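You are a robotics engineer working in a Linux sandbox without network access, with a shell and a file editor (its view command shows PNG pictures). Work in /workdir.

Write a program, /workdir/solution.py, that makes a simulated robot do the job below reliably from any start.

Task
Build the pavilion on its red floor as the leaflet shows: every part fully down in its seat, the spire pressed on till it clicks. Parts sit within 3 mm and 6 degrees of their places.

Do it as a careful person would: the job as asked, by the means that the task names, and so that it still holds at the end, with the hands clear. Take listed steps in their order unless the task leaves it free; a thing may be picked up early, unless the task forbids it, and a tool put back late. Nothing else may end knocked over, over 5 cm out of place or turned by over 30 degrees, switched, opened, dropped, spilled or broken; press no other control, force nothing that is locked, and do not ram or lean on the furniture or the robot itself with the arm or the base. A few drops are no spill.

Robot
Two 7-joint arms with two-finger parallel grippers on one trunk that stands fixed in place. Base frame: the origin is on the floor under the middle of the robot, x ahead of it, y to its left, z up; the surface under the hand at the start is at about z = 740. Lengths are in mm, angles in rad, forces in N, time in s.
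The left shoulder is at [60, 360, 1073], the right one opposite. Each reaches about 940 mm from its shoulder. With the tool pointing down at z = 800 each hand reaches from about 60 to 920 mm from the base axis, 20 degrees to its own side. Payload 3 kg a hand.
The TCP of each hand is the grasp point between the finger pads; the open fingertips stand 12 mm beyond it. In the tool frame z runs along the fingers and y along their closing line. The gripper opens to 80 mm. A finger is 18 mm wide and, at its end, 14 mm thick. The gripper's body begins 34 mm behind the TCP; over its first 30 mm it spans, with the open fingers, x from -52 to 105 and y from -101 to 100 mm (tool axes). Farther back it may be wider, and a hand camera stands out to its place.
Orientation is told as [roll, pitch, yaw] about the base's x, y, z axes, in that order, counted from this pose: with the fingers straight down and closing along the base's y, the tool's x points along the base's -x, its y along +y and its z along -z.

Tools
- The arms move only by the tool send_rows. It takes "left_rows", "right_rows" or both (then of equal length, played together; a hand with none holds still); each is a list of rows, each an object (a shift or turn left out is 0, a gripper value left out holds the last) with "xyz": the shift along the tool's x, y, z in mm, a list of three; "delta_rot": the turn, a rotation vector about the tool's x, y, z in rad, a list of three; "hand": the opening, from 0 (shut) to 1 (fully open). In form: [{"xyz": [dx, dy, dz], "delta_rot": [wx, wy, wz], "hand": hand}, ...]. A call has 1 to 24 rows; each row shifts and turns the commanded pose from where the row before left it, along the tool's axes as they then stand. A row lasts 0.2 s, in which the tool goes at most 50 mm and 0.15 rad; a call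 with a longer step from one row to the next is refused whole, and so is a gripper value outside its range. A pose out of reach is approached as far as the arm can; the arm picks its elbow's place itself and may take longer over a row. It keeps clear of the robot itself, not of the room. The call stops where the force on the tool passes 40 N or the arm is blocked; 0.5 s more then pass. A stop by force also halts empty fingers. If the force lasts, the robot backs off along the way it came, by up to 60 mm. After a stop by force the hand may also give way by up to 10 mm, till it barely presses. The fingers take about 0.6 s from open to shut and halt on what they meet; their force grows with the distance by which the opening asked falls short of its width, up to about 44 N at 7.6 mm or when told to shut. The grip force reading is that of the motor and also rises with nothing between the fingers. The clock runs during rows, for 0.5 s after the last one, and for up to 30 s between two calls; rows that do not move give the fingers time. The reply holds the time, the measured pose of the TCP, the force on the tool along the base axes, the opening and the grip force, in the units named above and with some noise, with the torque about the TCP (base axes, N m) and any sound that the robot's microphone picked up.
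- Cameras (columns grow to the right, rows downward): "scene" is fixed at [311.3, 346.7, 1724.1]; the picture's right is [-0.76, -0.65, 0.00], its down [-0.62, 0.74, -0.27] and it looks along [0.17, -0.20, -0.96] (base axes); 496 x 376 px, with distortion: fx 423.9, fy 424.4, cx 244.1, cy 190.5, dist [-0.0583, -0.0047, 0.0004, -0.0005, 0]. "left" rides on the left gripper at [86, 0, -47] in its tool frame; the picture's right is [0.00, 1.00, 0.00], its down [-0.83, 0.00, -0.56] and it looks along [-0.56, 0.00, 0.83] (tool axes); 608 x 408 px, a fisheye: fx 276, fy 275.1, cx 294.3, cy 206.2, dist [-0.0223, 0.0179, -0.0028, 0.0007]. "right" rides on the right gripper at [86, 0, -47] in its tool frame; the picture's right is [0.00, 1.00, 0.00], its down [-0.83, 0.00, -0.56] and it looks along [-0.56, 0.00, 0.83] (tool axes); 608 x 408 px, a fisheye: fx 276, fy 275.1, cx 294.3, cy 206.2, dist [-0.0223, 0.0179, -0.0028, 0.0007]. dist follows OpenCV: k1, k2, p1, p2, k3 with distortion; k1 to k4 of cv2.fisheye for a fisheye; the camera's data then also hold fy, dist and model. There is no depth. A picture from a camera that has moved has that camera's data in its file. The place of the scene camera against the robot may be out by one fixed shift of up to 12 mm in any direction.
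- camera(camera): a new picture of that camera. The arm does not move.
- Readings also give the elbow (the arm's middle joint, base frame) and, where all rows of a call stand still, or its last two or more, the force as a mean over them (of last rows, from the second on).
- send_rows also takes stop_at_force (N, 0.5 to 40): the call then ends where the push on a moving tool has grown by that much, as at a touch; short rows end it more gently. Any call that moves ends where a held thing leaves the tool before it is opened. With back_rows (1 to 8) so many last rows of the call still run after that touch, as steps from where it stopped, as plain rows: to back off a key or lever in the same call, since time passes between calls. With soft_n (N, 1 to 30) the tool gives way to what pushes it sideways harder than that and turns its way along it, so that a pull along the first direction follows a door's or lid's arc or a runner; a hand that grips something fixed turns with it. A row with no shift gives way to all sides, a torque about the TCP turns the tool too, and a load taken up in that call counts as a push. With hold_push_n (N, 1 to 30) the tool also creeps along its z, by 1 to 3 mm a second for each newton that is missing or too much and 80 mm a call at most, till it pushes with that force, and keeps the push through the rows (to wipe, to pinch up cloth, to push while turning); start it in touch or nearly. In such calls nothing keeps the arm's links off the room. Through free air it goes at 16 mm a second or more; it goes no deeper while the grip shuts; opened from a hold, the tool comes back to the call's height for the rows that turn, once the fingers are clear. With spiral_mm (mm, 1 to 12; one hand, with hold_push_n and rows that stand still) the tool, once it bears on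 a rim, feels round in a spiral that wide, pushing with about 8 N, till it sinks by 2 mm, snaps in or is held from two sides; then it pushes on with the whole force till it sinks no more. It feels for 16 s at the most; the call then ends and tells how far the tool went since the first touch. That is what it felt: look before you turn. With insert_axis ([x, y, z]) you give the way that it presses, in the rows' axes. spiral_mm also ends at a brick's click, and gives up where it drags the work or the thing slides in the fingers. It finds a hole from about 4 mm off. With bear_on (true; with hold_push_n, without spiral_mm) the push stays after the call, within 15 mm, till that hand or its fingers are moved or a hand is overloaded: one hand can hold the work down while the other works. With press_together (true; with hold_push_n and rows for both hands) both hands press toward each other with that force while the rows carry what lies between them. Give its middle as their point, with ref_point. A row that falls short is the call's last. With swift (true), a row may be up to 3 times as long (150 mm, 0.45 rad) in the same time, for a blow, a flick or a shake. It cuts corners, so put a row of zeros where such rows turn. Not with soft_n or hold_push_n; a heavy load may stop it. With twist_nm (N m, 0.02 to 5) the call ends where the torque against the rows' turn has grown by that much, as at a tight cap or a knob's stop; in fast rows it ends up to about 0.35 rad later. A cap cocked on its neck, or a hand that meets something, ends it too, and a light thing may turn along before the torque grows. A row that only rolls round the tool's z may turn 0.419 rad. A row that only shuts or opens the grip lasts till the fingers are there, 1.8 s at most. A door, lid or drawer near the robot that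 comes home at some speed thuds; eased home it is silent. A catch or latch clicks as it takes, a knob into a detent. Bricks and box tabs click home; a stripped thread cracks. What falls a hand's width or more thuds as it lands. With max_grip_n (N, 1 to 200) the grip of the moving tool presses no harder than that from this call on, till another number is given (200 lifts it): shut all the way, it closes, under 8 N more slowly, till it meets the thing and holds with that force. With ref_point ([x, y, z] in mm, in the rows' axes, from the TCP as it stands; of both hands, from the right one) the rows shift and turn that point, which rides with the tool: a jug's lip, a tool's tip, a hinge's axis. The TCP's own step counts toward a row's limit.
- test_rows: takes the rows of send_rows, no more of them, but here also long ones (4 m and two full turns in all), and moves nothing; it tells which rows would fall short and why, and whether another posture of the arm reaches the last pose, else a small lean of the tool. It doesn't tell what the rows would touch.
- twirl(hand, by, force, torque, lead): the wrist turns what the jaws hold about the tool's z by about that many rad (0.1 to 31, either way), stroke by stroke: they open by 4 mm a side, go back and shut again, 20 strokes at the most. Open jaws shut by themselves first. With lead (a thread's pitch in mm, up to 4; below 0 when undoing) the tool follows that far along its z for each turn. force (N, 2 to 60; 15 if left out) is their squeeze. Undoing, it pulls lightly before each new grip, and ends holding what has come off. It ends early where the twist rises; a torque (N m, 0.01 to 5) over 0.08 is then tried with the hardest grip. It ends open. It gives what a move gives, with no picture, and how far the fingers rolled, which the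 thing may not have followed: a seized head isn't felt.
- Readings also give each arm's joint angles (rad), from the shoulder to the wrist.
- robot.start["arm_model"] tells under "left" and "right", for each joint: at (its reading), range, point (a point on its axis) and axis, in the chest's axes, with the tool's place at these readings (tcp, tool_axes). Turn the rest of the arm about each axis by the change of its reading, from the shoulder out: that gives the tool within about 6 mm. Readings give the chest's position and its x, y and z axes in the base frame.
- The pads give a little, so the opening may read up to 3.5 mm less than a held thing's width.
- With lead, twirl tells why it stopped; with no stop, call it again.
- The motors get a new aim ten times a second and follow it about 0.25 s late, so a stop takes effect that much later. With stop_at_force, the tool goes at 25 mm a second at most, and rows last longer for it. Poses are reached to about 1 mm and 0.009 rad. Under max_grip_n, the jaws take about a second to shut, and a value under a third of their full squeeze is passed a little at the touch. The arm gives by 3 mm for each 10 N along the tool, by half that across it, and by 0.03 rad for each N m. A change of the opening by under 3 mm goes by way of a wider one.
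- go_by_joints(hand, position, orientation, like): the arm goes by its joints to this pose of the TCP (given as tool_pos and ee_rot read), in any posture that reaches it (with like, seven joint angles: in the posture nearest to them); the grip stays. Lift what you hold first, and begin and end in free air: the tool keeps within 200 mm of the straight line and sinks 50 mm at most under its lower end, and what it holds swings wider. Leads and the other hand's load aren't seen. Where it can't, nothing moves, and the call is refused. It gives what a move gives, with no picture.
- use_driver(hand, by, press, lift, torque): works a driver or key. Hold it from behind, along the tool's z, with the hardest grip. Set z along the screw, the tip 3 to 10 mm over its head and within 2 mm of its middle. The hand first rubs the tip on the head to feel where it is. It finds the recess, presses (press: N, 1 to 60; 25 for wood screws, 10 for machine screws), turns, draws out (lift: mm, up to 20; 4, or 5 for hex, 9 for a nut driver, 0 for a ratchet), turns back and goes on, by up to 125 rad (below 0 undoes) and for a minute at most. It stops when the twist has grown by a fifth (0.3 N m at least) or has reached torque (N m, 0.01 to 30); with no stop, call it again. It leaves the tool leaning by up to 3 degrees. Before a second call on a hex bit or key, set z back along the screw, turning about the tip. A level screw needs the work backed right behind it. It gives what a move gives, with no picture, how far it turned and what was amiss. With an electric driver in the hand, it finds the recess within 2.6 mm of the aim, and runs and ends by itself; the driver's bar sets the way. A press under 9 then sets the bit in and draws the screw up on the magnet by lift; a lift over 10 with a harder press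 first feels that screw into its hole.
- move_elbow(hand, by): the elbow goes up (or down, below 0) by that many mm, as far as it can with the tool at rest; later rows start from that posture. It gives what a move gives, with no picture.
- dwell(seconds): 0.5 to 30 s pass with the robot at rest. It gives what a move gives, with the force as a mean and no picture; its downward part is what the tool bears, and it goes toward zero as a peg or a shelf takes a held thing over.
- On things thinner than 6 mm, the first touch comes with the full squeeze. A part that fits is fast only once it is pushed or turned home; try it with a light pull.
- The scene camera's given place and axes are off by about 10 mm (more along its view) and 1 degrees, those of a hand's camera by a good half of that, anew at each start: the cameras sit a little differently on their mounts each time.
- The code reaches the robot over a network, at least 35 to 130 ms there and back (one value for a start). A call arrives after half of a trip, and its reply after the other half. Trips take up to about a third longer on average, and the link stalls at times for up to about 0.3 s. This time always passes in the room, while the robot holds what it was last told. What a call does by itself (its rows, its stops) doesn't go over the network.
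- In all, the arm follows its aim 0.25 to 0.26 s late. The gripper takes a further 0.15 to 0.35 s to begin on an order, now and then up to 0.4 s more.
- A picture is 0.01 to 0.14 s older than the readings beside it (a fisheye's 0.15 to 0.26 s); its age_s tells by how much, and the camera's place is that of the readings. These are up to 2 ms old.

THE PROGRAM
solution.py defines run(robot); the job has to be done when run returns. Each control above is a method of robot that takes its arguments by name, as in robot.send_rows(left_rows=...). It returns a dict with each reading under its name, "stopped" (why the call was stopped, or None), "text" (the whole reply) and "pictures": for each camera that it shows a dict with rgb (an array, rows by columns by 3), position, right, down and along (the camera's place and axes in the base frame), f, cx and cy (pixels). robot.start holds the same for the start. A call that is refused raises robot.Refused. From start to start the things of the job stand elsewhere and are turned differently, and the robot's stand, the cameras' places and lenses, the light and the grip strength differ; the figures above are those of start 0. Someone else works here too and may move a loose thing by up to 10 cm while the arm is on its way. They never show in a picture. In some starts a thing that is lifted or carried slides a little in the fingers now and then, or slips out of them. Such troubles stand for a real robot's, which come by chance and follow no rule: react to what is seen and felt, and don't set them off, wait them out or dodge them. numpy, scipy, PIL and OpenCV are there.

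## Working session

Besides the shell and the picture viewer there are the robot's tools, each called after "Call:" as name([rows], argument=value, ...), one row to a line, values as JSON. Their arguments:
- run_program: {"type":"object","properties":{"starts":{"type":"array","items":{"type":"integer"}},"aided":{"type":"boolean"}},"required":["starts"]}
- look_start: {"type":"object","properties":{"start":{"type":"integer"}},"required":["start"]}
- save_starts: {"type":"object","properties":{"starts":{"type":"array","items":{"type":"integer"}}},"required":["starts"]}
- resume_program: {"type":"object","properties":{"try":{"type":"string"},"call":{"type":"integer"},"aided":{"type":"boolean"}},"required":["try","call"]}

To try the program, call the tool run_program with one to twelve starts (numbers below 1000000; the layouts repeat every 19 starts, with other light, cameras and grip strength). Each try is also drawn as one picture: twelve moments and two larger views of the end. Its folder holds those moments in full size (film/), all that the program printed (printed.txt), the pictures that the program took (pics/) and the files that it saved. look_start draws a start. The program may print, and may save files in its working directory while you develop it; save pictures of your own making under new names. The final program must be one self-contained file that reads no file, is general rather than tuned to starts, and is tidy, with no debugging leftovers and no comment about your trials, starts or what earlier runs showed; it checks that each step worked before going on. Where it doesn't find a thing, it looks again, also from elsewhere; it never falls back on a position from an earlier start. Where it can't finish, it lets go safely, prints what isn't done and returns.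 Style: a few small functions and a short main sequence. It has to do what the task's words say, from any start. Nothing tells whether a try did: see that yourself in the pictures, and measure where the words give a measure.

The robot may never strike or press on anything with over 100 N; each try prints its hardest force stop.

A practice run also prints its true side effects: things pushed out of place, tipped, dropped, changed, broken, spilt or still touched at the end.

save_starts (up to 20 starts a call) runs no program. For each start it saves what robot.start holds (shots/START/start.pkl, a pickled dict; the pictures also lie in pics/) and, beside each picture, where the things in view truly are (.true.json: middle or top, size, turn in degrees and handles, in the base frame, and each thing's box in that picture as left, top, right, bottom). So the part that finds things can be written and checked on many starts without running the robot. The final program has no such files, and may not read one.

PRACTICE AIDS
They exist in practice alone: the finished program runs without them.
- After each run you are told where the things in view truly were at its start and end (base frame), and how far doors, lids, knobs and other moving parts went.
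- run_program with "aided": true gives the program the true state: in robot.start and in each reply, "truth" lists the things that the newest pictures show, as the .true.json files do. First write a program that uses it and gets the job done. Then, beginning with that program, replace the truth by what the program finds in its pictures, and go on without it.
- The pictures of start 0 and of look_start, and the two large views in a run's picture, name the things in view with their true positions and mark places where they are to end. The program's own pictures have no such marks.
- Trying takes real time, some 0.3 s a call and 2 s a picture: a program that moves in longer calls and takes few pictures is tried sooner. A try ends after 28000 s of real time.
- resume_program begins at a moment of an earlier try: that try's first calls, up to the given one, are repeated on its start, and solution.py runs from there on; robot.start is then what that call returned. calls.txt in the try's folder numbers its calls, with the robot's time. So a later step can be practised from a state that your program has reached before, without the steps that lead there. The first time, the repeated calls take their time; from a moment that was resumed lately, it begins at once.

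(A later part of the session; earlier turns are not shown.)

```bash
cd /workdir && ls && ls dev src 2>/dev/null; cat dev/build.sh; wc -l dev/src/*.py src/*.py 2>/dev/null
```

```text
data
dev
pics
runs
shots
solution.py
src
start0
truth.txt
dev:
base.py
build.sh
dims.py
e1.py
e2.py
e3.py
e4.py
e5.py
e6.py
e7.py
ed.py
geo.py
kin.py
lib.py
mont.py
plan.py
resume.py
src_0020
src_0320
sum.py
t1.py
t10.py
t11.py
t12.py
t13.py
t14.py
t15.py
t16.py
t17.py
t18.py
t19.py
t2.py
t20.py
t21.py
t22.py
t23.py
t24.py
t25.py
t26.py
t27.py
t28.py
t3.py
t4.py
t5.py
t6.py
t7.py
t8.py
t9.py

src:
a_geo.py
b_shapes.py
c_vision.py
d_survey.py
e_arm.py
f_site.py
g_seek.py
h_job.py
z_dev.py
#!/bin/bash
cd /workdir; if [ "$1" = final ]; then cat src/[a-y]*_*.py > solution.py; else cat src/[a-z]*_*.py > solution.py; fi; python3 -c "import ast;ast.parse(open('/workdir/solution.py').read())"; wc -l solution.py
   64 src/a_geo.py
  199 src/b_shapes.py
  160 src/c_vision.py
  138 src/d_survey.py
  142 src/e_arm.py
  224 src/f_site.py
   88 src/g_seek.py
  425 src/h_job.py
   97 src/z_dev.py
 1537 total
```

```bash
cd /workdir && cat src/a_geo.py src/b_shapes.py src/c_vision.py
```

```text
"""Builds the wedding table pavilion with the left arm, guided by its hand camera.

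Lengths are in mm, angles in rad, forces in N. A pose is a 4x4 matrix.
"""
import re
import time
from collections import namedtuple
from dataclasses import dataclass
from functools import cache
from itertools import chain, product
from operator import itemgetter

import cv2
import numpy as np
from scipy.ndimage import gaussian_filter1d
from scipy.optimize import least_squares
from scipy.spatial import cKDTree
from scipy.spatial.transform import Rotation

# ---------------------------------------------------------------- poses


def pose(shift=(0, 0, 0), turn=(0, 0, 0)):
    T = np.eye(4)
    T[:3, :3], T[:3, 3] = Rotation.from_rotvec(turn).as_matrix(), shift
    return T


def upright(x=0., y=0., z=0., yaw=0.):
    return pose((x, y, z), (0, 0, yaw))


def carry(T, points):
    return np.asarray(points) @ T[:3, :3].T + T[:3, 3]


def unit(v):
    return v / (np.linalg.norm(v, axis=-1, keepdims=True) + 1e-12)


def turn_of(T):
    return Rotation.from_matrix(T[:3, :3]).as_rotvec()


def yaw_of(T):
    return np.arctan2(T[1, 0], T[0, 0])


def tilt_of(T):
    return np.arccos(np.clip(T[2, 2], -1, 1))


def distance(A, B):
    return np.linalg.norm(A[:3, 3] - B[:3, 3])


def raised(T, height):
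    return pose((0, 0, height)) @ T


inv = np.linalg.inv
UP = np.array([0, 0, 1])
Box = namedtuple("Box", "pose half round", defaults=[False])  # a round one is a cylinder

# ---------------------------------------------------------------- shapes

RED, YELLOW, TEAL, WHITE, BROWN, WOOD, PAPER, GOLD = range(8)


def ring(corners, radius=1., phase=0.):
    angle = (np.arange(corners) + phase) * 2 * np.pi / corners
    return radius * np.c_[np.cos(angle), np.sin(angle)]


def rectangle(half_x, half_y):
    return np.array([[1, 1], [-1, 1], [-1, -1], [1, -1]]) * [half_x, half_y]


def octagon(half_width):
    return ring(8, half_width / np.cos(np.pi / 8), .5)


class Shape:
    """Points on a thing's edges, and the convex solids that hide what lies behind it."""

    def __init__(self, spacing=2.5):
        self.spacing, self.solids = spacing, []
        self.edges = np.zeros((0, 14))  # point, stretch, both face normals, sharpness, colour

    def edge(self, start, end, face_a, face_b, sharp, colour):
        count = max(1, round(np.linalg.norm(end - start) / self.spacing))
        points = start + np.outer((np.arange(count) + .5) / count, end - start)
        rest = np.r_[(end - start) / count, face_a, face_b, sharp, colour]
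        self.edges = np.vstack([self.edges, np.c_[points, np.tile(rest, (count, 1))]])

    def rim(self, outline, colour, at):
        """The edge of a flat face in the xy plane of `at`; the face lies left of the outline."""
        points = carry(at, np.c_[outline, np.zeros(len(outline))])
        for start, end in zip(points, np.roll(points, -1, 0)):
            self.edge(start, end, at[:3, 2], unit(np.cross(end - start, at[:3, 2])), 2, colour)
        return self

    def body(self, outline, profile, colour=None, at=np.eye(4), creases=()):
        """An outline swept along z by (scale, height) pairs; with no colour it only hides."""
        rings = [carry(at, np.c_[outline * s, np.full(len(outline), z)]) for s, z in profile]
        up = np.tile(at[:3, 2], (len(outline), 1))
        faces = [-up]
        for low, high in zip(rings, rings[1:]):
            sides = unit(np.cross(np.roll(low, -1, 0) - low, high - low))
            normals = np.vstack([sides, up[0], -up[0]])
            self.solids.append((normals, (normals * np.vstack([low, high[0], low[0]])).sum(1)))
            faces.append(sides)
        faces.append(up)
        if colour is not None:
            for k, i in product(range(len(rings)), range(len(outline))):
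                self.edge(rings[k][i - 1], rings[k][i], faces[k + 1][i - 1], faces[k][i - 1],
                          k in creases, colour)
                if k:
                    self.edge(rings[k - 1][i], rings[k][i], faces[k][i - 1], faces[k][i], 0, colour)
        return self

    def box(self, half_x, half_y, low, high, colour=None, **more):
        return self.body(rectangle(half_x, half_y), [(1, low), (1, high)], colour, **more)

    def border(self, radius, height, away, colour):
        """A ring round the z axis at which a colour ends, upward (away is 1) or downward (-1)."""
        points = np.c_[ring(24, radius), np.full(24, height)]
        for start, end in zip(points, np.roll(points, -1, 0)):
            facing = unit(unit((start + end) * [1, 1, 0]) + (0, 0, .5))
            self.edge(start, end, facing, (0, 0, away), 2, colour)
        return self

    def lathe(self, profile, colour, **more):
        return self.body(ring(20), profile, colour, **more)

    def add(self, other, at):
        edges = other.edges.copy()
        edges[:, :12] = (edges[:, :12].reshape(-1, 3) @ at[:3, :3].T).reshape(-1, 12)
        edges[:, :3] += at[:3, 3]
        self.edges = np.vstack([self.edges, edges])
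        for normals, offsets in other.solids:
            normals = normals @ at[:3, :3].T
            self.solids.append((normals, offsets + normals @ at[:3, 3]))
        return self

    def hides(self, points, eye, margin):
        """Which of the points the shape, grown by margin, hides from the eye (own frame)."""
        hidden = np.zeros(len(points), bool)
        for normals, offsets in self.solids:
            slope = (eye - points) @ normals.T + 1e-9
            crossing = (offsets + margin - points @ normals.T) / slope
            enter = np.where(slope < 0, crossing, 0).max(1)
            hidden |= enter < np.where(slope > 0, crossing, 1).min(1)
        return hidden


FLOOR_TOP, PITCH = 28., 52.
CORNERS = rectangle(PITCH, PITCH)


def floor_shape():
    shape = Shape(3).box(80, 80, 0, 13).box(70, 70, 13, FLOOR_TOP)
    top = upright(z=FLOOR_TOP)
    shape.rim(rectangle(80, 80), RED, upright(z=13)).rim(rectangle(70.2, 70.2), RED, top)
    holes = [ring(12, 16)] + [rectangle(8.4, 8.4) + c for c in CORNERS]
    for hole in holes + [rectangle(5.4, 20.4) + (x, 0) for x in (-PITCH, PITCH)]:
        shape.rim(hole[::-1], RED, top)
    return shape


def roof_shape():
    arc = np.linspace(-1.3, 1.3, 7)
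    side = np.vstack([np.c_[64.3 + 10.5 * np.cos(arc), 22.5 * k + 10.5 * np.sin(arc)] for k in np.arange(-2.5, 3)])
    outline = np.vstack([side @ upright(yaw=-k * np.pi / 2)[:2, :2] for k in range(4)])
    shape = Shape(3).box(72, 72, 0, 12).rim(outline, RED, upright(z=12))
    for corner in CORNERS:
        shape.rim(octagon(6.25)[::-1] + corner, RED, upright(z=12))
    shape.body(octagon(26), [(1, 12), (1, 34.2)], WHITE, creases=(0, 1))
    return shape.lathe([(5.6, 34.2), (5.6, 41.5), (2.7, 46)], None)


def railing_shape():
    shape = Shape().box(4.5, 19.5, 0, 17).box(4.87, 34.85, 17, 56, YELLOW, creases=(1,))
    arch = np.vstack([[(-4.7, 25), (4.7, 25)], ring(12, 4.7)[:7] + (0, 39.3)])
    for face, y in product((0, np.pi), (-24, -8, 8, 24)):
        shape.rim(arch[::-1], YELLOW, upright(yaw=face) @ pose((4.8, y, 0), np.ones(3) * 2 * np.pi / 3 ** 1.5))
    return shape


def pillar_shape():
    shape = Shape(2).box(7.4, 7.4, 1.7, 17, WHITE).box(12, 12, 17, 27, WHITE, creases=(1,))
    shape.lathe([(10.3, 27), (10.3, 31.8), (8.8, 34.8), (9.45, 56), (8.8, 76), (8.05, 99), (11, 107.1),
                 (11.5, 111.2), (11.5, 115.7)], WHITE, creases=(8,))
    shape.border(11.6, 111.3, -1, GOLD).border(11.6, 113.3, 1, GOLD)
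    return shape.lathe([(5.6, 115.7), (5.6, 122.6), (2.7, 126.7)], WHITE)


def urn_shape():
    profile = [(13.4, 0), (14.75, 1.5), (15, 18.5), (8.5, 24), (13.7, 32), (17.8, 40), (18.2, 46), (17.6, 52),
               (15.8, 53.6)]
    return Shape().lathe(profile, TEAL).lathe([(15.7, 53.6), (14.5, 66), (5, 72)], None).border(16, 53.6, 1, TEAL)


def dome_shape():
    profile = [(22.6, 0), (24.3, 4), (26.2, 9), (27.4, 15), (27.3, 21), (26.1, 27), (22.9, 33), (18.5, 39),
               (12.7, 44), (7.9, 50.6)]
    return Shape().lathe(profile, YELLOW, creases=(9,)).lathe([(3, 50.6), (3, 57.5), (1.8, 60)], WHITE)


def spire_shape():
    profile = [(8.2, .5), (8.8, 3.5), (8.65, 9.5), (8.25, 12.5), (7.4, 15.5), (6.1, 18.5), (4.5, 22.5), (3.1, 28.5),
               (1.1, 36.5)]
    return Shape(1.5).lathe(profile, BROWN)


def finger_shape(opening):
    shape = Shape().box(15, 103, -150, -36).box(33, 103, -150, -44)
    for side in (-1, 1):
        shape.box(10, 7.5, -9, 12.5, at=pose((0, side * (opening / 2 + 7), 0)))
        shape.box(12, 10, -24, 0, at=pose((0, side * (opening / 2 + 8), -6), (side * .5, 0, 0)))
        shape.box(13, 10, -45, -22, at=pose((0, side * (opening / 2 + 18), 0)))
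    return shape


def block_shape():
    return Shape(5).box(65, 135, 0, 22, WOOD)


@dataclass(eq=False)
class Kind:
    name: str
    shape: Shape
    colour: int
    area: float  # of its colour, seen from above
    boxes: list  # half x, half y, bottom, top: the room that it takes
    turns: int  # equal positions in a full turn, 0 if it is round
    width: float = 0  # that has to pass between the fingers
    grip_height: float = 0
    grip_yaws: tuple = range(0, 360, 15)
    grip_pitch: float = 0  # at which it is held best
    depth: float = 15  # how far it sinks into its seat

    @property
    def height(self):
        return self.boxes[-1][3]

    @property
    def size(self):
        return max(self.height, 2 * self.boxes[0][1])


FLOOR = Kind("floor", floor_shape(), RED, 23000, [(80, 80, 0, 13), (70, 70, 13, 28)], 2)
BLOCK = Kind("block", block_shape(), WOOD, 28000, [(65, 135, 0, 22)], 1)
URN = Kind("urn", urn_shape(), TEAL, 900, [(16, 16, 0, 56), (12, 12, 56, 72)], 0, 36, 47)
RAILING = Kind("railing", railing_shape(), YELLOW, 1500, [(5, 35, 0, 56)], 2, 10, 47, range(0, 360, 90))
PILLAR = Kind("pillar", pillar_shape(), WHITE, 1500, [(13, 13, 0, 115), (5, 5, 115, 126)], 4, 24, 98)
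ROOF = Kind("roof", roof_shape(), RED, 17000, [(77, 77, 0, 12), (26, 26, 12, 46)], 4, 52, 29,
            range(0, 360, 45), depth=11)
DOME = Kind("dome", dome_shape(), YELLOW, 2500, [(25, 25, 0, 36), (14, 14, 36, 48), (3, 3, 48, 60)], 0, 54, 20,
            grip_pitch=.6, depth=12)
SPIRE = Kind("spire", spire_shape(), BROWN, 330, [(9, 9, 0, 36)], 0, 18, 11, depth=10)


# ---------------------------------------------------------------- vision

FIT = itemgetter(1)  # of a pose with its fit
LENS = pose((85.8, 0, -46.75))
LENS[:3, :3] = unit(np.array([[0, 1, 0], [-.826, 0, -.563], [-.563, 0, .826]])).T
LIKENESS = np.array([[1, -1, 0], [-.2, 1, -.9], [-1, 1, 0], [-.6, 0, 1], [.8, .2, -1.4],
                     [1, 0, -1], [.3, .3, .4], [.5, .5, -1.2]], np.float32)


class View:
    """A picture of the hand camera; `mount` corrects the camera's place on the hand."""

    def __init__(self, picture, opening, mount=np.eye(4), tint=(1, 1, 1)):
        axes = np.array([picture[key] for key in ("right", "down", "along")]).T
        self.given = pose(picture["position"], Rotation.from_matrix(axes).as_rotvec())
        self.tool, self.mount = self.given @ inv(LENS), mount
        self.focal = np.array([picture["f"], picture["fy"]])
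        self.centre = np.array([picture["cx"], picture["cy"]])
        self.warp = np.r_[picture["dist"][3::-1], 1]
        self.rgb = picture["rgb"] / (255 * np.float32(tint))
        self.fingers = finger_shape(opening)

    @property
    def camera(self):
        return self.given @ self.mount

    def project(self, points):
        local = carry(inv(self.camera), points)
        across = np.hypot(local[..., :1], local[..., 1:2]) + 1e-9
        angle = np.arctan2(across, local[..., 2:])
        radius = np.minimum(angle, 1.5) * np.polyval(self.warp, np.minimum(angle, 1.5) ** 2)
        return self.centre + self.focal * radius * local[..., :2] / across

    def shows(self, points, hiders=()):
        """Which points lie in the picture, hidden by neither the fingers nor the hiders."""
        pixels = self.project(points)
        shown = np.linalg.norm((pixels - self.centre) / self.focal, axis=1) < 1.03
        shown &= ((pixels > 4) & (pixels < np.array(self.rgb.shape[1::-1]) - 5)).all(1)
        for shape, T in [(self.fingers, self.tool), *hiders]:
            back = inv(T)
            shown[shown] = ~shape.hides(carry(back, points[shown]), carry(back, self.camera[:3, 3]), .8)
        return shown


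def sample(image, pixels):
    pixels = pixels.astype(np.float32)
    return cv2.remap(image, pixels[..., 0], pixels[..., 1], cv2.INTER_LINEAR, borderMode=cv2.BORDER_REPLICATE)


def outline(view, shape, T, hiders):
    """A shape's visible edge points, with their outward directions in the picture, colours and weights."""
    points, tangent, face_a, face_b, (sharp, colour, *_) = (
        *np.split(shape.edges[:, :12], 4, 1), shape.edges[:, 12:].T)
    eye = carry(inv(T), view.camera[:3, 3])
    sight = unit(eye - points)
    front_a, front_b = (face_a * sight).sum(1) > .15 * (sharp == 2), (face_b * sight).sum(1) > 0
    keep = np.where(sharp == 2, front_a, (front_a != front_b) | (front_a & (sharp == 1)))
    outward = np.where((front_a & (sharp > 0))[:, None], face_b, unit(face_a + face_b))
    keep[keep] = ~shape.hides(points[keep], eye, -.25)
    keep[keep] = view.shows(carry(T, points[keep]), hiders)
    points = points[keep]
    pixels, ahead, outside = (view.project(carry(T, points + .1 * step))
                              for step in (0, tangent[keep], outward[keep]))
    normal = unit(ahead - pixels)[:, ::-1] * [1, -1]
    normal *= np.sign(((outside - pixels) * normal).sum(1))[:, None]
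    length = 10 * np.linalg.norm(ahead - pixels, axis=1)
    return points, normal, colour[keep].astype(int), np.minimum(length / 3, 1)


def nearest_edges(view, pixels, normal, colour, reach):
    """How far along each normal the nearest clear colour edge lies, and how much it counts."""
    steps = np.arange(-reach - 2, reach + 2.01, .5)
    line = pixels[:, None] + steps[:, None] * normal[:, None]
    beside = normal[:, None, ::-1] * [1, -1]
    profile = sum(sample(view.rgb, line + k * beside) for k in (-1, 0, 1)) / 3
    change = gaussian_filter1d(profile, 1.5, axis=1, order=1)
    slope = np.linalg.norm(change, axis=2) / (np.linalg.norm(profile, axis=2).mean(1, keepdims=True) + .1)
    leaving = (change * LIKENESS[colour][:, None]).sum(2) < 0
    peak = (slope >= np.roll(slope, 1, 1)) & (slope > np.roll(slope, -1, 1)) & (abs(steps) <= reach)
    merit = peak * slope * np.where(leaving, 1, .6 * np.isin(colour, (WHITE, BROWN))[:, None])
    best = (merit * np.exp(-.7 * (steps / reach) ** 2)).argmax(1).clip(1, len(steps) - 2)
    before, top, after = (slope[np.arange(len(best)), best + k] for k in (-1, 0, 1))
    offset = steps[best] + .25 * np.clip((after - before) / (2 * top - before - after + 1e-9), -1, 1)
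    return offset, merit.any(1) * np.clip(top / .015 - .3, 0, 1)


def shifted(T, frame, step):
    return frame @ pose(step[:3], step[3:6]) @ inv(frame) @ T


def search(views, shape, T, spread, frame, hiders, stages=((4, 1), (2.5, .4), (1.3, .15))):
    """The pose within `spread` of T at which the shape's outline best bounds its colours, and its score."""
    random = np.random.default_rng(0)
    for blur, share in stages:
        steps = random.uniform(-1, 1, (1000, 6)) * spread * share
        steps[0] = 0
        turns, score = Rotation.from_rotvec(steps[:, 3:]).as_matrix().swapaxes(1, 2), np.zeros(len(steps))
        for view in views:
            visible = outline(view, shape, T, hiders)
            if len(visible[0]) < 8:
                continue
            points, normal, colour, size = (column[::1 + len(column) * len(views) // 250] for column in visible)
            pixels = view.project(carry(frame, carry(inv(frame) @ T, points) @ turns + steps[:, None, :3]))
            for c in set(colour):
                image = cv2.GaussianBlur(view.rgb @ LIKENESS[c], (0, 0), blur / 2)
                at, out = pixels[:, colour == c], blur * normal[colour == c]
                contrast = np.tanh(8 * (sample(image, at - out) - sample(image, at + out)))
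                score += contrast @ size[colour == c] / size.sum()
        T = shifted(T, frame, steps[score.argmax()])
    return T, score.max()


def refine(views, shape, T, spread, frame, hiders, calibrate=False):
    """Pulls the outline onto the pictures' edges. Returns the pose and the share that matches."""
    scale = np.r_[spread, np.multiply(calibrate, [15, 15, 15, .02, .02, .02])]
    free, mounts = np.flatnonzero(scale), [view.mount for view in views]

    def place(x):
        step = np.zeros(12)
        step[free] = x * scale[free]
        for view, mount in zip(views, mounts):
            view.mount = mount @ pose(step[6:9], step[9:])
        return shifted(T, frame, step)

    def misses(x):
        at = place(x)
        return np.concatenate([((view.project(carry(at, points)) - goal) * normal).sum(1)
                               for view, points, goal, normal, *_ in matches])

    x = np.zeros(len(free))
    for reach in (4, 3, 2, 2):
        matches, at = [], place(x)
        for view in views:
            points, normal, colour, size = outline(view, shape, at, hiders)
            if len(points) >= 8:
                pixels = view.project(carry(at, points))
                offset, strength = nearest_edges(view, pixels, normal, colour, reach)
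                matches.append((view, points, pixels + offset[:, None] * normal, normal, strength, size))
        if not matches:
            return at, 0.
        (strength, size), miss = np.hstack([match[4:] for match in matches]), misses(x)
        slopes = np.array([(misses(x + 1e-4 * e) - miss) / 1e-4 for e in np.eye(len(x))]).T
        for _ in range(5):
            weighted = slopes.T * strength * size / (1 + (miss / (.25 * reach)) ** 2)
            step = -np.linalg.solve(weighted @ slopes + np.eye(len(x)), weighted @ miss + x)
            x, miss = x + step, miss + slopes @ step
    tolerance = .6 + 110 / min(distance(view.camera, T) for view in views)  # pixels
    return place(x), np.average(np.minimum(2 * strength, 1) * (abs(miss) < tolerance), weights=size)


def locate(views, shape, T, spread, frame=None, hiders=()):
    """The pose of a shape expected near T, and how well it fits (0 to 1).

    `spread` bounds its shifts and turns along the axes of `frame`, by default its own.
    """
    frame = T if frame is None else frame
    guesses = T, search(views, shape, T, spread, frame, hiders)[0]
    return max((refine(views, shape, guess, spread, frame, hiders) for guess in guesses), key=FIT)
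```

```bash
cd /workdir && cat src/d_survey.py src/e_arm.py src/f_site.py
```

```text
# ---------------------------------------------------------------- reading the table

# Shares of red and green, with the table as grey; the last four are other things' colours.
PALETTE = {RED: (.58, .19), YELLOW: (.455, .435), TEAL: (.12, .42), WHITE: (.29, .333), BROWN: (.43, .385),
           WOOD: (.385, .355), -1: (.333, .333), -2: (.49, .34), -3: (.25, .43), -4: (.44, .24)}
CELL = 3.
TABLE = 740.  # its nominal height
DOUBTFUL, SURE, CERTAIN = .33, .5, .65  # shares of an outline that match
PLAN = np.stack(np.meshgrid(np.arange(250, 1100, CELL), np.arange(-560, 800, CELL), indexing="ij"), -1)


def shares(rgb):
    return (rgb[..., :2] + .005) / (rgb.sum(-1, keepdims=True) + .015)


def from_above(view, height):
    """The picture laid flat on a level plane, and where it shows that plane."""
    points = np.dstack([PLAN, np.full(PLAN.shape[:2], height)])
    shown = view.shows(points.reshape(-1, 3)).reshape(PLAN.shape[:2])
    return sample(view.rgb, view.project(points)), shown


def colours(rgb):
    gaps = np.linalg.norm(shares(rgb)[:, :, None] - np.array(list(PALETTE.values())), axis=-1)
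    return np.where(rgb.sum(-1) > .25, np.array(list(PALETTE))[gaps.argmin(-1)], -1)


def table_tint(views, height):
    """The commonest colour in front of the robot, scaled so that the table becomes mid grey."""
    middle = (abs(PLAN - (600, 50)) < (170, 350)).all(-1)
    rgb = np.vstack([flat[shown & middle] for flat, shown in (from_above(v, height) for v in views)])
    counts = np.histogram2d(*shares(rgb).T, 200, [(0, 1)] * 2)[0]
    mode = np.unravel_index(cv2.GaussianBlur(counts, (0, 0), 1.5).argmax(), counts.shape)
    return np.median(rgb[np.linalg.norm(shares(rgb) - (np.array(mode) + .5) / 200, axis=1) < .015], 0) / .55


def blobs(view, kind, table):
    """Places on the table where a patch of the kind's colour has about the kind's size."""
    flat, shown = from_above(view, table + .45 * kind.height)
    mask = cv2.medianBlur(((colours(flat) == kind.colour) & shown).astype(np.uint8), 3)
    if kind is BLOCK:
        mask = cv2.morphologyEx(mask, cv2.MORPH_CLOSE, np.ones((9, 9)))
    _, labels, stats, _ = cv2.connectedComponentsWithStats(mask)
    size = stats[:, 4] * CELL ** 2 / kind.area
    return [PLAN[labels == k] for k in np.flatnonzero((size > .35) & (size < 3)) if k]


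def standing_guesses(kind, patch, table):
    """Upright poses that could have made a patch."""
    middle, _, degrees = cv2.minAreaRect(patch.astype(np.float32))
    if not kind.turns:
        return [upright(*patch.mean(0), table)]
    offsets = (0, -20, 20, -40, 40) if kind in (RAILING, PILLAR) else (0,)
    return [upright(*middle, table, np.radians(degrees + quarter + offset))
            for quarter in range(0, 360 // kind.turns, 90) for offset in offsets]


def candidates(views, kind, shape, table, hiders):
    """The poses at which the views show a thing of this kind, best first, each with its fit."""
    found = []
    for view in views:
        for patch in blobs(view, kind, table):
            if any(np.linalg.norm(T[:2, 3] - patch.mean(0)) < 25 and fit > SURE for T, fit in found):
                continue
            spread = [15, 15, 0, 0, 0, .2 * (kind.turns > 0)]
            T, _ = max((locate([view], shape, guess, spread, hiders=hiders)
                        for guess in standing_guesses(kind, patch, table)), key=FIT)
            found.append(refine(views, shape, T, spread, T, hiders))
    return sorted(found, key=lambda f: -f[1])


def strongest_border(flats, measure, area, angles, length):
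    """The straight border on the table across which a measure of colour rises most.

    Returns its strength and a pose at its middle whose x points across it.
    """
    total, count = 0, 0
    for flat, shown in flats:
        shown = cv2.erode(shown.astype(np.uint8), np.ones((7, 7))) * area
        total = total + shown * np.array(np.gradient(cv2.GaussianBlur(measure(flat), (0, 0), 1)))
        count = count + shown
    rise = total / np.maximum(count, 1)
    best, middle, size = (0, None), np.array(PLAN.shape[1::-1]) / 2, max(PLAN.shape)
    for angle in angles:
        turn = cv2.getRotationMatrix2D(middle, -np.degrees(angle), 1)
        turn[:, 2] += size / 2 - middle
        across = np.cos(angle) * rise[0] + np.sin(angle) * rise[1] - .05 * (count > 0)
        score = cv2.blur(cv2.warpAffine(across, turn, (size, size)), (int(length / CELL), 1))
        if score.max() > best[0]:
            cell = cv2.invertAffineTransform(turn) @ np.r_[cv2.minMaxLoc(score)[3], 1]
            best = score.max(), upright(*(PLAN[0, 0] + CELL * cell[::-1]), 0, angle)
    return best


def fixtures(views, table):
    """Boxes for the table, the wall beyond its left edge and the leaning leaflets."""
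    def bluer(rgb):
        return np.clip((1 / 3 - shares(rgb)[..., 0]) / .02, -.2, 1)

    def whiter(rgb):
        return np.clip((rgb[..., 2] - .55 * rgb[..., 0] - .27) / .12, 0, 1)

    flats = [from_above(view, table) for view in views]
    boxes = [Box(upright(z=table - 503), (2000, 2000, 500))]
    strength, edge = strongest_border(flats, bluer, PLAN[..., 1] > 430, np.pi / 2 + np.linspace(-.1, .1, 11), 450)
    if strength > .05:
        boxes.append(Box(edge @ pose((520, 0, table)), (500, 2000, 2000)))
    area = PLAN[..., 0] > 600
    for _ in range(2):
        strength, edge = strongest_border(flats, whiter, area, np.linspace(-.5, .5, 41), 420)
        if strength > .03:
            boxes.append(Box(edge @ pose((-8, 0, table), (0, .47, 0)) @ pose((40, 0, 140)), (40, 230, 165)))
            area = area & (abs(PLAN[..., 1] - edge[1, 3]) > 230)
    return boxes


def fit_mount(views, sightings):
    """Finds the camera's true mount from views of the floor. Returns the floor's pose."""
    corners = np.c_[CORNERS, np.full(4, FLOOR_TOP)]
    first = sightings[0]

    def misses(x):
        floor = carry(upright(*x[6:]), corners)
        seen = [carry(view.given @ pose(x[:3], x[3:6]) @ inv(view.camera) @ T, corners)
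                for view, T in zip(views, sightings)]
        return np.r_[np.ravel(np.array(seen) - floor), x[:3] / 10, x[3:6] * 60]

    x = least_squares(misses, np.r_[np.zeros(6), first[:3, 3], yaw_of(first)], loss="soft_l1").x
    floor = upright(*x[6:])
    if abs(floor[2, 3] - TABLE) < 4:  # so small a difference is more likely the mount's than the table's
        floor[2, 3] = TABLE
    for view in views:
        view.mount = pose(x[:3], x[3:6])
    for _ in range(3):
        floor, fit = refine(views, FLOOR.shape, floor, [20, 20, 0, 0, 0, .1], floor, (), calibrate=True)
    return floor, fit


# ---------------------------------------------------------------- the arm

DOWN = pose(turn=(0, np.pi, 0))
LEVERS = np.array([650, 650, 400, 550, 250, 300, 110])  # how far the hand goes as each joint turns


def hand_pose(x, y, z, yaw=0., pitch=0.):
    """The tool pointing down; a positive pitch lifts the camera's side of the hand."""
    return upright(x, y, z, yaw) @ pose(turn=(0, pitch, 0)) @ DOWN


class Arm:
    """One arm. `pose` is where its tool is; `aim` is where it was sent, round which it lands with some scatter."""

    def __init__(self, robot, side):
        self.robot, self.side, self.mount, self.tint = robot, side, np.eye(4), np.ones(3)
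        model, chest = robot.start["arm_model"][side], np.array(robot.start["chest position"])
        self.rest, self.limits = np.array(model["at"]), np.array(model["range"]).T + [[.08], [-.08]]
        self.limits[0, [3, 5]] = .62, .25  # keeps the elbow and the wrist bent
        self.pivots, self.axes = model["point"] + chest, unit(np.array(model["axis"]))
        self.rest_pose = pose(model["tcp"] + chest, Rotation.from_matrix(model["tool_axes"]).inv().as_rotvec())
        self.clicked, self.closed_at, self.way_out = False, 0., UP
        self.read(robot.start)
        self.aim, self.looks = self.pose, 0

    def read(self, reply):
        """Takes in a reply; returns why the call was stopped, if it was."""
        place, angles, self.opening, self.joints, self.force = (
            np.array(reply[f"{self.side}_{name}"], float)
            for name in ("tool_pos", "ee_rot", "gripper_width", "joint angles", "contact_force"))
        self.pose = pose(place, Rotation.from_euler("xyz", angles).as_rotvec()) @ DOWN
        self.clicked |= bool(re.search("heard:.*(snap|click)", reply["text"]))
        if reply["stopped"]:
            self.aim, self.looks = self.pose, 0
        return reply["stopped"]

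    def forward(self, joints):
        """The tool's pose, and each joint's place and axis."""
        R, shift, pivots, axes = np.eye(3), np.zeros(3), [], []
        turns = Rotation.from_rotvec(self.axes * (joints - self.rest)[:, None]).as_matrix()
        for turn, pivot, axis in zip(turns, self.pivots, self.axes):
            pivots.append(R @ pivot + shift)
            axes.append(R @ axis)
            R, shift = R @ turn, R @ (pivot - turn @ pivot) + shift
        return np.vstack([np.c_[R, shift], [0, 0, 0, 1]]) @ self.rest_pose, np.array(pivots), np.array(axes)

    def solve(self, goal):
        """Joint angles for a tool pose with the elbow straight up, or None."""
        bearing = np.arctan2(*(goal[:3, 3] - self.pivots[0])[1::-1])
        roll = np.arctan2(-goal[0, 1], goal[1, 1]) - bearing
        joints = np.array([-bearing, .3, 0, 1.9, 0, 1, (roll + .8 + np.pi) % (2 * np.pi) - .8 - np.pi])
        for _ in range(15):
            tool, pivots, axes = self.forward(joints)
            miss = np.r_[goal[:3, 3] - tool[:3, 3], 300 * turn_of(goal @ inv(tool))]
            if np.linalg.norm(miss) < .3:
                return joints
            slopes = np.c_[np.cross(axes, tool[:3, 3] - pivots), 300 * axes] * (np.arange(7) != 2)[:, None]
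            step = np.linalg.solve(slopes @ slopes.T + 50 * np.eye(7), slopes @ miss)
            joints = np.clip(joints + step / max(1, 2 * abs(step).max()), *self.limits)
        return None

    def send(self, rows, **options):
        for first in range(0, len(rows), 24):
            stopped = self.read(self.robot.send_rows(**{f"{self.side}_rows": rows[first:first + 24]}, **options))
            if stopped:
                return stopped
        return None

    def move(self, goal, step=30., **options):
        """Moves the tool straight to a pose, by `step` a row."""
        change, self.aim = inv(self.aim) @ goal, goal
        turn = turn_of(change)
        count = int(1 + max(np.linalg.norm(change[:3, 3]) / step, np.linalg.norm(turn) / .12))
        return self.send([dict(xyz=(change[:3, 3] @ pose(turn=turn * k / count)[:3, :3] / count).tolist(),
                               delta_rot=(turn / count).tolist()) for k in range(count)], **options)

    def swing(self, goal, joints, splits=3):
        """Moves to a pose by the joints; where that is refused, in shorter stretches."""
        angles = Rotation.from_matrix((goal @ DOWN)[:3, :3]).as_euler("xyz")
        try:
            reply = self.robot.go_by_joints(hand=self.side, position=goal[:3, 3].tolist(),
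                                            orientation=angles.tolist(), like=joints.tolist())
        except self.robot.Refused:
            if not splits:
                return self.move(goal, stop_at_force=10)
            half = (self.joints + joints) / 2
            return self.swing(self.forward(half)[0], half, splits - 1) or self.swing(goal, joints, splits - 1)
        self.aim, self.looks = goal, 2
        return self.read(reply)

    def back_off(self, length, step, **options):
        self.move(pose(length * self.way_out) @ self.aim, step, **options)

    def open(self, width):
        self.send([dict(hand=min(width / 80, 1))])

    def close(self, force):
        self.send([dict(hand=0)], max_grip_n=force)
        self.send([{}] * 2)
        self.closed_at = self.opening

    def look(self):
        time.sleep(.4)  # pictures lag behind the readings
        view = View(self.robot.camera(camera=self.side)["pictures"][self.side], self.opening, self.mount, self.tint)
        self.pose, self.looks = view.tool, self.looks + 1
        self.aim = pose((self.aim[:3, 3] - self.pose[:3, 3]) * (1 - 1 / min(self.looks, 4))) @ self.pose
        return view


def box_points(half_x, half_y, low, high, x=0., y=0., spacing=11):
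    """Points over a box's surface."""
    bounds = np.array([(x - half_x, x + half_x), (y - half_y, y + half_y), (low, high)], float)
    grid = np.array(list(product(*(np.linspace(a, b, int((b - a) / spacing) + 2) for a, b in bounds))))
    return grid[(grid[:, :, None] == bounds).any((1, 2))]


HAND = np.vstack([box_points(22, 101, -45, -34), box_points(32, 103, -110, -48, spacing=13),
                  box_points(12, 22, -80, -34, -41), box_points(30, 20, -80, -34, 77),
                  box_points(46, 46, -250, -115, spacing=20)])


@cache
def hand_points(opening):
    fingers = [box_points(half_x, half_y, low, high, y=side * (opening / 2 + half_y))
               for side in (-1, 1) for half_x, half_y, low, high in ((9.5, 7.5, -8, 12), (12, 14, -34, -20))]
    return np.vstack([HAND, *fingers])


def depths(box, points):
    """How far each point lies outside a box; below 0 it lies inside."""
    local = abs((points - box.pose[:3, 3]) @ box.pose[:3, :3])
    if box.round:
        local[:, 0], local[:, 1] = np.hypot(local[:, 0], local[:, 1]), 0
    outside = local - box.half
    return np.linalg.norm(outside.clip(0), axis=1) + outside.max(1).clip(max=0)


def gaps(boxes, points, radii=0.):
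    """How far the points, or balls round them, stay from each box."""
    return np.array([(depths(box, points) - radii).min() for box in boxes])


# ---------------------------------------------------------------- the site

LEAST_GAP = 1.5
BLOCKED = 100  # the least effort of a pose that the arm cannot take
SURVEY = [hand_pose(480, y, 1080, 0, .2) for y in (300, 100, -100)] + [hand_pose(560, 330, 1050, 1.2, .1)]
SECOND_LOOK = [hand_pose(640, 250, 1060), hand_pose(640, 0, 1060), hand_pose(450, -50, 1060, -1.2, .3),
               hand_pose(420, 200, 1060, 0, .55)]


class Trouble(Exception):
    """A step has not worked out."""


@dataclass(eq=False)
class Thing:
    kind: Kind
    place: np.ndarray  # its pose on its support
    support: object = None  # another thing or the arm
    first: np.ndarray = None  # its pose at the outset
    home: np.ndarray = None  # its pose before it was last picked up
    width: float = 0  # between the fingers
    tried: tuple = ()  # the grips that it was picked up with

    @property
    def pose(self):
        return self.place if self.support is None else self.support.pose @ self.place

    @property
    def base(self):
        return self.support.base if isinstance(self.support, Thing) else self

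    @property
    def boxes(self):
        return [Box(self.pose @ upright(z=(low + high) / 2), (x, y, (high - low) / 2), not self.kind.turns)
                for x, y, low, high in self.kind.boxes]

    @property
    def points(self):
        return carry(self.pose, np.vstack([box_points(*box) for box in self.kind.boxes]))

    @property
    def toppled(self):
        return tilt_of(self.pose) > .1

    @property
    def bottom(self):
        return carry(self.pose, self.kind.shape.edges[:, :3])[:, 2].min()

    def put(self, T, support):
        self.place, self.support = T if support is None else inv(support.pose) @ T, support


class Site:
    """The things on the table, and the arm that works among them."""

    def __init__(self, robot):
        self.arm, self.table, self.fixed = Arm(robot, "left"), TABLE, []
        self.things = [Thing(kind, upright()) for kind in (FLOOR, BLOCK, URN, ROOF, DOME, SPIRE)]
        self.floor, self.block = self.things[:2]
        self.things += [Thing(kind, upright(x, y, 8), self.block)
                        for kind, y in ((RAILING, -85), (PILLAR, 0), (PILLAR, 110)) for x in (-36, 36)]

    def on(self, support):
        return [thing for thing in self.things if thing.support is support]

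    def family(self, base):
        return [thing for thing in self.things if thing.base is base]

    def obstacles(self, *ignored):
        return self.fixed + [box for thing in self.things
                             if thing not in ignored and thing.support is not self.arm for box in thing.boxes]

    def hiders(self, *ignored):
        return [(thing.kind.shape, thing.pose) for thing in self.things if thing not in ignored]

    def clearance(self, thing):
        """How far a thing on the table stands from the others."""
        others = [other for other in self.on(None) if other is not thing]
        return min(gaps(self.fixed[1:] + [other.boxes[0] for other in others], thing.points).min(),
                   *(gaps(thing.boxes, other.points).min() for other in others))

    def carried(self):
        """Points on the hand and its load, in the tool's frame."""
        return np.vstack([hand_points(round(float(self.arm.opening))),
                          *(carry(inv(self.arm.pose), load.points) for load in self.on(self.arm))])

    def room(self, joints, points, boxes):
        """How far the elbow, the wrist and points on the hand stay from each box."""
        tool, pivots, _ = self.arm.forward(joints)
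        return np.minimum(gaps(boxes, carry(tool, points)), gaps(boxes, pivots[3:5], np.array([125, 85])))

    def effort(self, tool, opening, boxes, way=UP):
        """How cramped a pose is, with the way to it."""
        points = hand_points(opening)
        gap = gaps(boxes, carry(tool, points))
        if gap.min() > LEAST_GAP:
            postures = [self.arm.solve(T) for T in (tool, pose(100 * way) @ tool)]
            if any(joints is None for joints in postures):
                return 10 * BLOCKED
            gap = np.minimum(*(self.room(joints, points, boxes) for joints in postures))
            swept = np.vstack([carry(tool, points) + length * way for length in range(12, 100, 12)])
            for k in np.flatnonzero(gap < 30):
                if boxes[k].pose[2, 3] > tool[2, 3]:
                    gap[k] = min(gap[k], depths(boxes[k], swept).min())
        return np.exp(-gap / 6).sum() if gap.min() > LEAST_GAP else BLOCKED + 10 * (LEAST_GAP - gap.min())

    def travel(self, goal):
        """Takes the hand and its load through free air, by the shortest way with room."""
        def aside(T, height, inward):
            place = np.minimum(T[:3, 3], (680, 350, np.inf)) if inward else T[:3, 3]
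            return pose((*place[:2], max(place[2], height)), turn_of(T))

        def merit(stops):
            postures = [arm.joints] + [arm.solve(T) for T in stops]
            if any(joints is None for joints in postures):
                return -np.inf
            way = np.vstack([np.linspace(a, b, 2 + int((abs(b - a) * LEVERS).max() / 15))[1:]
                             for a, b in zip(postures, postures[1:])])
            gap = np.min([self.room(joints, points, boxes) for joints in way], 0)
            return -np.exp((30 - gap) / 6).sum() - len(stops) - len(way) / 30

        arm, boxes, points, routes = self.arm, self.obstacles(), self.carried(), []
        for rise, inward in product((0, 60, 130, 220), (False, True)):
            height = min(arm.pose[2, 3], goal[2, 3]) + rise
            stops = [aside(arm.pose, height, False), aside(arm.pose, height, inward),
                     aside(goal, height, inward), aside(goal, height, False), goal]
            routes.append([b for a, b in zip([arm.pose] + stops, stops) if abs(a - b).max() > 1e-6])
        merits = [merit(stops) for stops in routes]
        if max(merits) < -1000:
            raise Trouble("no free way")
        arm.way_out = UP
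        for T in routes[np.argmax(merits)]:
            if arm.swing(T, arm.solve(T)):
                raise Trouble("the arm was stopped on its way")

    def look_from(self, T):
        self.travel(T)
        view = self.arm.look()
        for load in self.on(self.arm):
            view.fingers.add(load.kind.shape, load.place)
        return view

    def look_round(self, point, count=3):
        """Views of a point from several sides."""
        def free(T):
            return gaps(boxes, carry(T, points)).min() > 15 and self.effort(T, 80, boxes) < .5

        views, boxes, points = [], self.obstacles(), self.carried()
        for yaw, pitch in ((1.3, 0), (0, 0), (-1.57, 0), (-.5, .35), (.7, .5), (-1, .6), (-2.5, .4)):
            hand = hand_pose(0, 0, 0, yaw, pitch)
            poses = (pose(point - carry(hand @ LENS, (0, 0, away))) @ hand for away in (250, 300, 360))
            T = next(filter(free, poses), None)
            if T is not None and len(views) < count:
                views.append(self.look_from(T))
        return views

    def spot(self, view, thing, least=SURE):
        """Measures a thing near where it should be; tells whether it is there."""
        spread = 6, 6, 0, 0, 0, .1 * (thing.kind.turns > 0 or thing.toppled)
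        T, fit = locate([view], thing.kind.shape, thing.pose, spread, pose(thing.pose[:3, 3]), self.hiders(thing))
        if fit > least:
            thing.put(T, thing.support)
        return fit > least

    def vacant(self, found, *ignored):
        """The fits that do not stand inside a known thing."""
        return [(T, fit) for T, fit in found if gaps(self.obstacles(*ignored), carry(T, [(0, 0, 10)])).min() > 0]

    def find(self, views, thing):
        """Looks for a thing, with all that stands on it, all over the table; at a doubtful match it looks closer."""
        family = self.family(thing)
        marker = max((t for t in family if t.kind.colour == thing.kind.colour), key=lambda t: t.pose[2, 3])
        shape, height = Shape(), self.table + marker.pose[2, 3] - thing.pose[2, 3]
        for other in family:
            shape.add(other.kind.shape, inv(marker.pose) @ other.pose)
        hiders, spread = self.hiders(*family), np.array([6, 6, 0, 0, 0, .06])
        found = [refine(views, shape, marker.pose, spread / 2, marker.pose, hiders)]
        if found[0][1] < CERTAIN:
            found += self.vacant(candidates(views, marker.kind, shape, height, hiders), *family)
        for T, fit in sorted(found, key=FIT, reverse=True)[:3]:
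            if DOUBTFUL < fit < CERTAIN:
                T, fit = locate(self.look_round(T[:3, 3], 2), shape, T, spread, T, hiders)
            if fit > SURE:
                thing.place = T @ inv(marker.pose) @ thing.place
                return True
        return False

    def survey(self, views, *ignored):
        """Finds all that stands on the table; what it misses it looks for from elsewhere, and returns if in vain."""
        missing = [thing for thing in self.on(None) if thing not in ignored and not self.find(views, thing)]
        if missing:
            views = [self.look_from(T) for T in SECOND_LOOK]
        return [thing for thing in missing if not self.find(views, thing)]

    def overview(self):
        return [self.look_from(T) for T in SURVEY]

    def calibrate(self, views):
        """Finds the camera's tint and mount, the table's height and the fixtures."""
        def sighting(view):
            fits = [locate([view], FLOOR.shape, guess, (20, 20, 20, 0, 0, .15)) for patch in
                    blobs(view, FLOOR, self.table) for guess in standing_guesses(FLOOR, patch, self.table)]
            return view, *max(fits, key=FIT, default=(None, 0))

        tint = table_tint(views, self.table)
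        self.arm.tint = self.arm.tint * tint
        for view in views:
            view.rgb /= tint
        self.fixed = fixtures(views, self.table)
        seen = [sighting(view) for view in views]
        _, floor, fit = max(seen, key=itemgetter(2))
        if fit < SURE:
            raise Trouble("the floor is not in sight")
        seen += [sighting(view) for view in self.look_round(np.r_[floor[:2, 3], self.table + FLOOR_TOP], 4)]
        seen = [(view, T @ upright(yaw=np.pi * (T[:3, 0] @ floor[:3, 0] < 0))) for view, T, fit in seen if fit > .7]
        floor, fit = fit_mount(*zip(*seen)) if len(seen) > 3 else (None, 0)
        if fit < .75:
            raise Trouble("the views of the floor disagree")
        self.floor.place, self.table, self.arm.mount = floor, floor[2, 3], seen[0][0].mount
        for view in views:
            view.mount = self.arm.mount
        self.fixed = fixtures(views, self.table)
```

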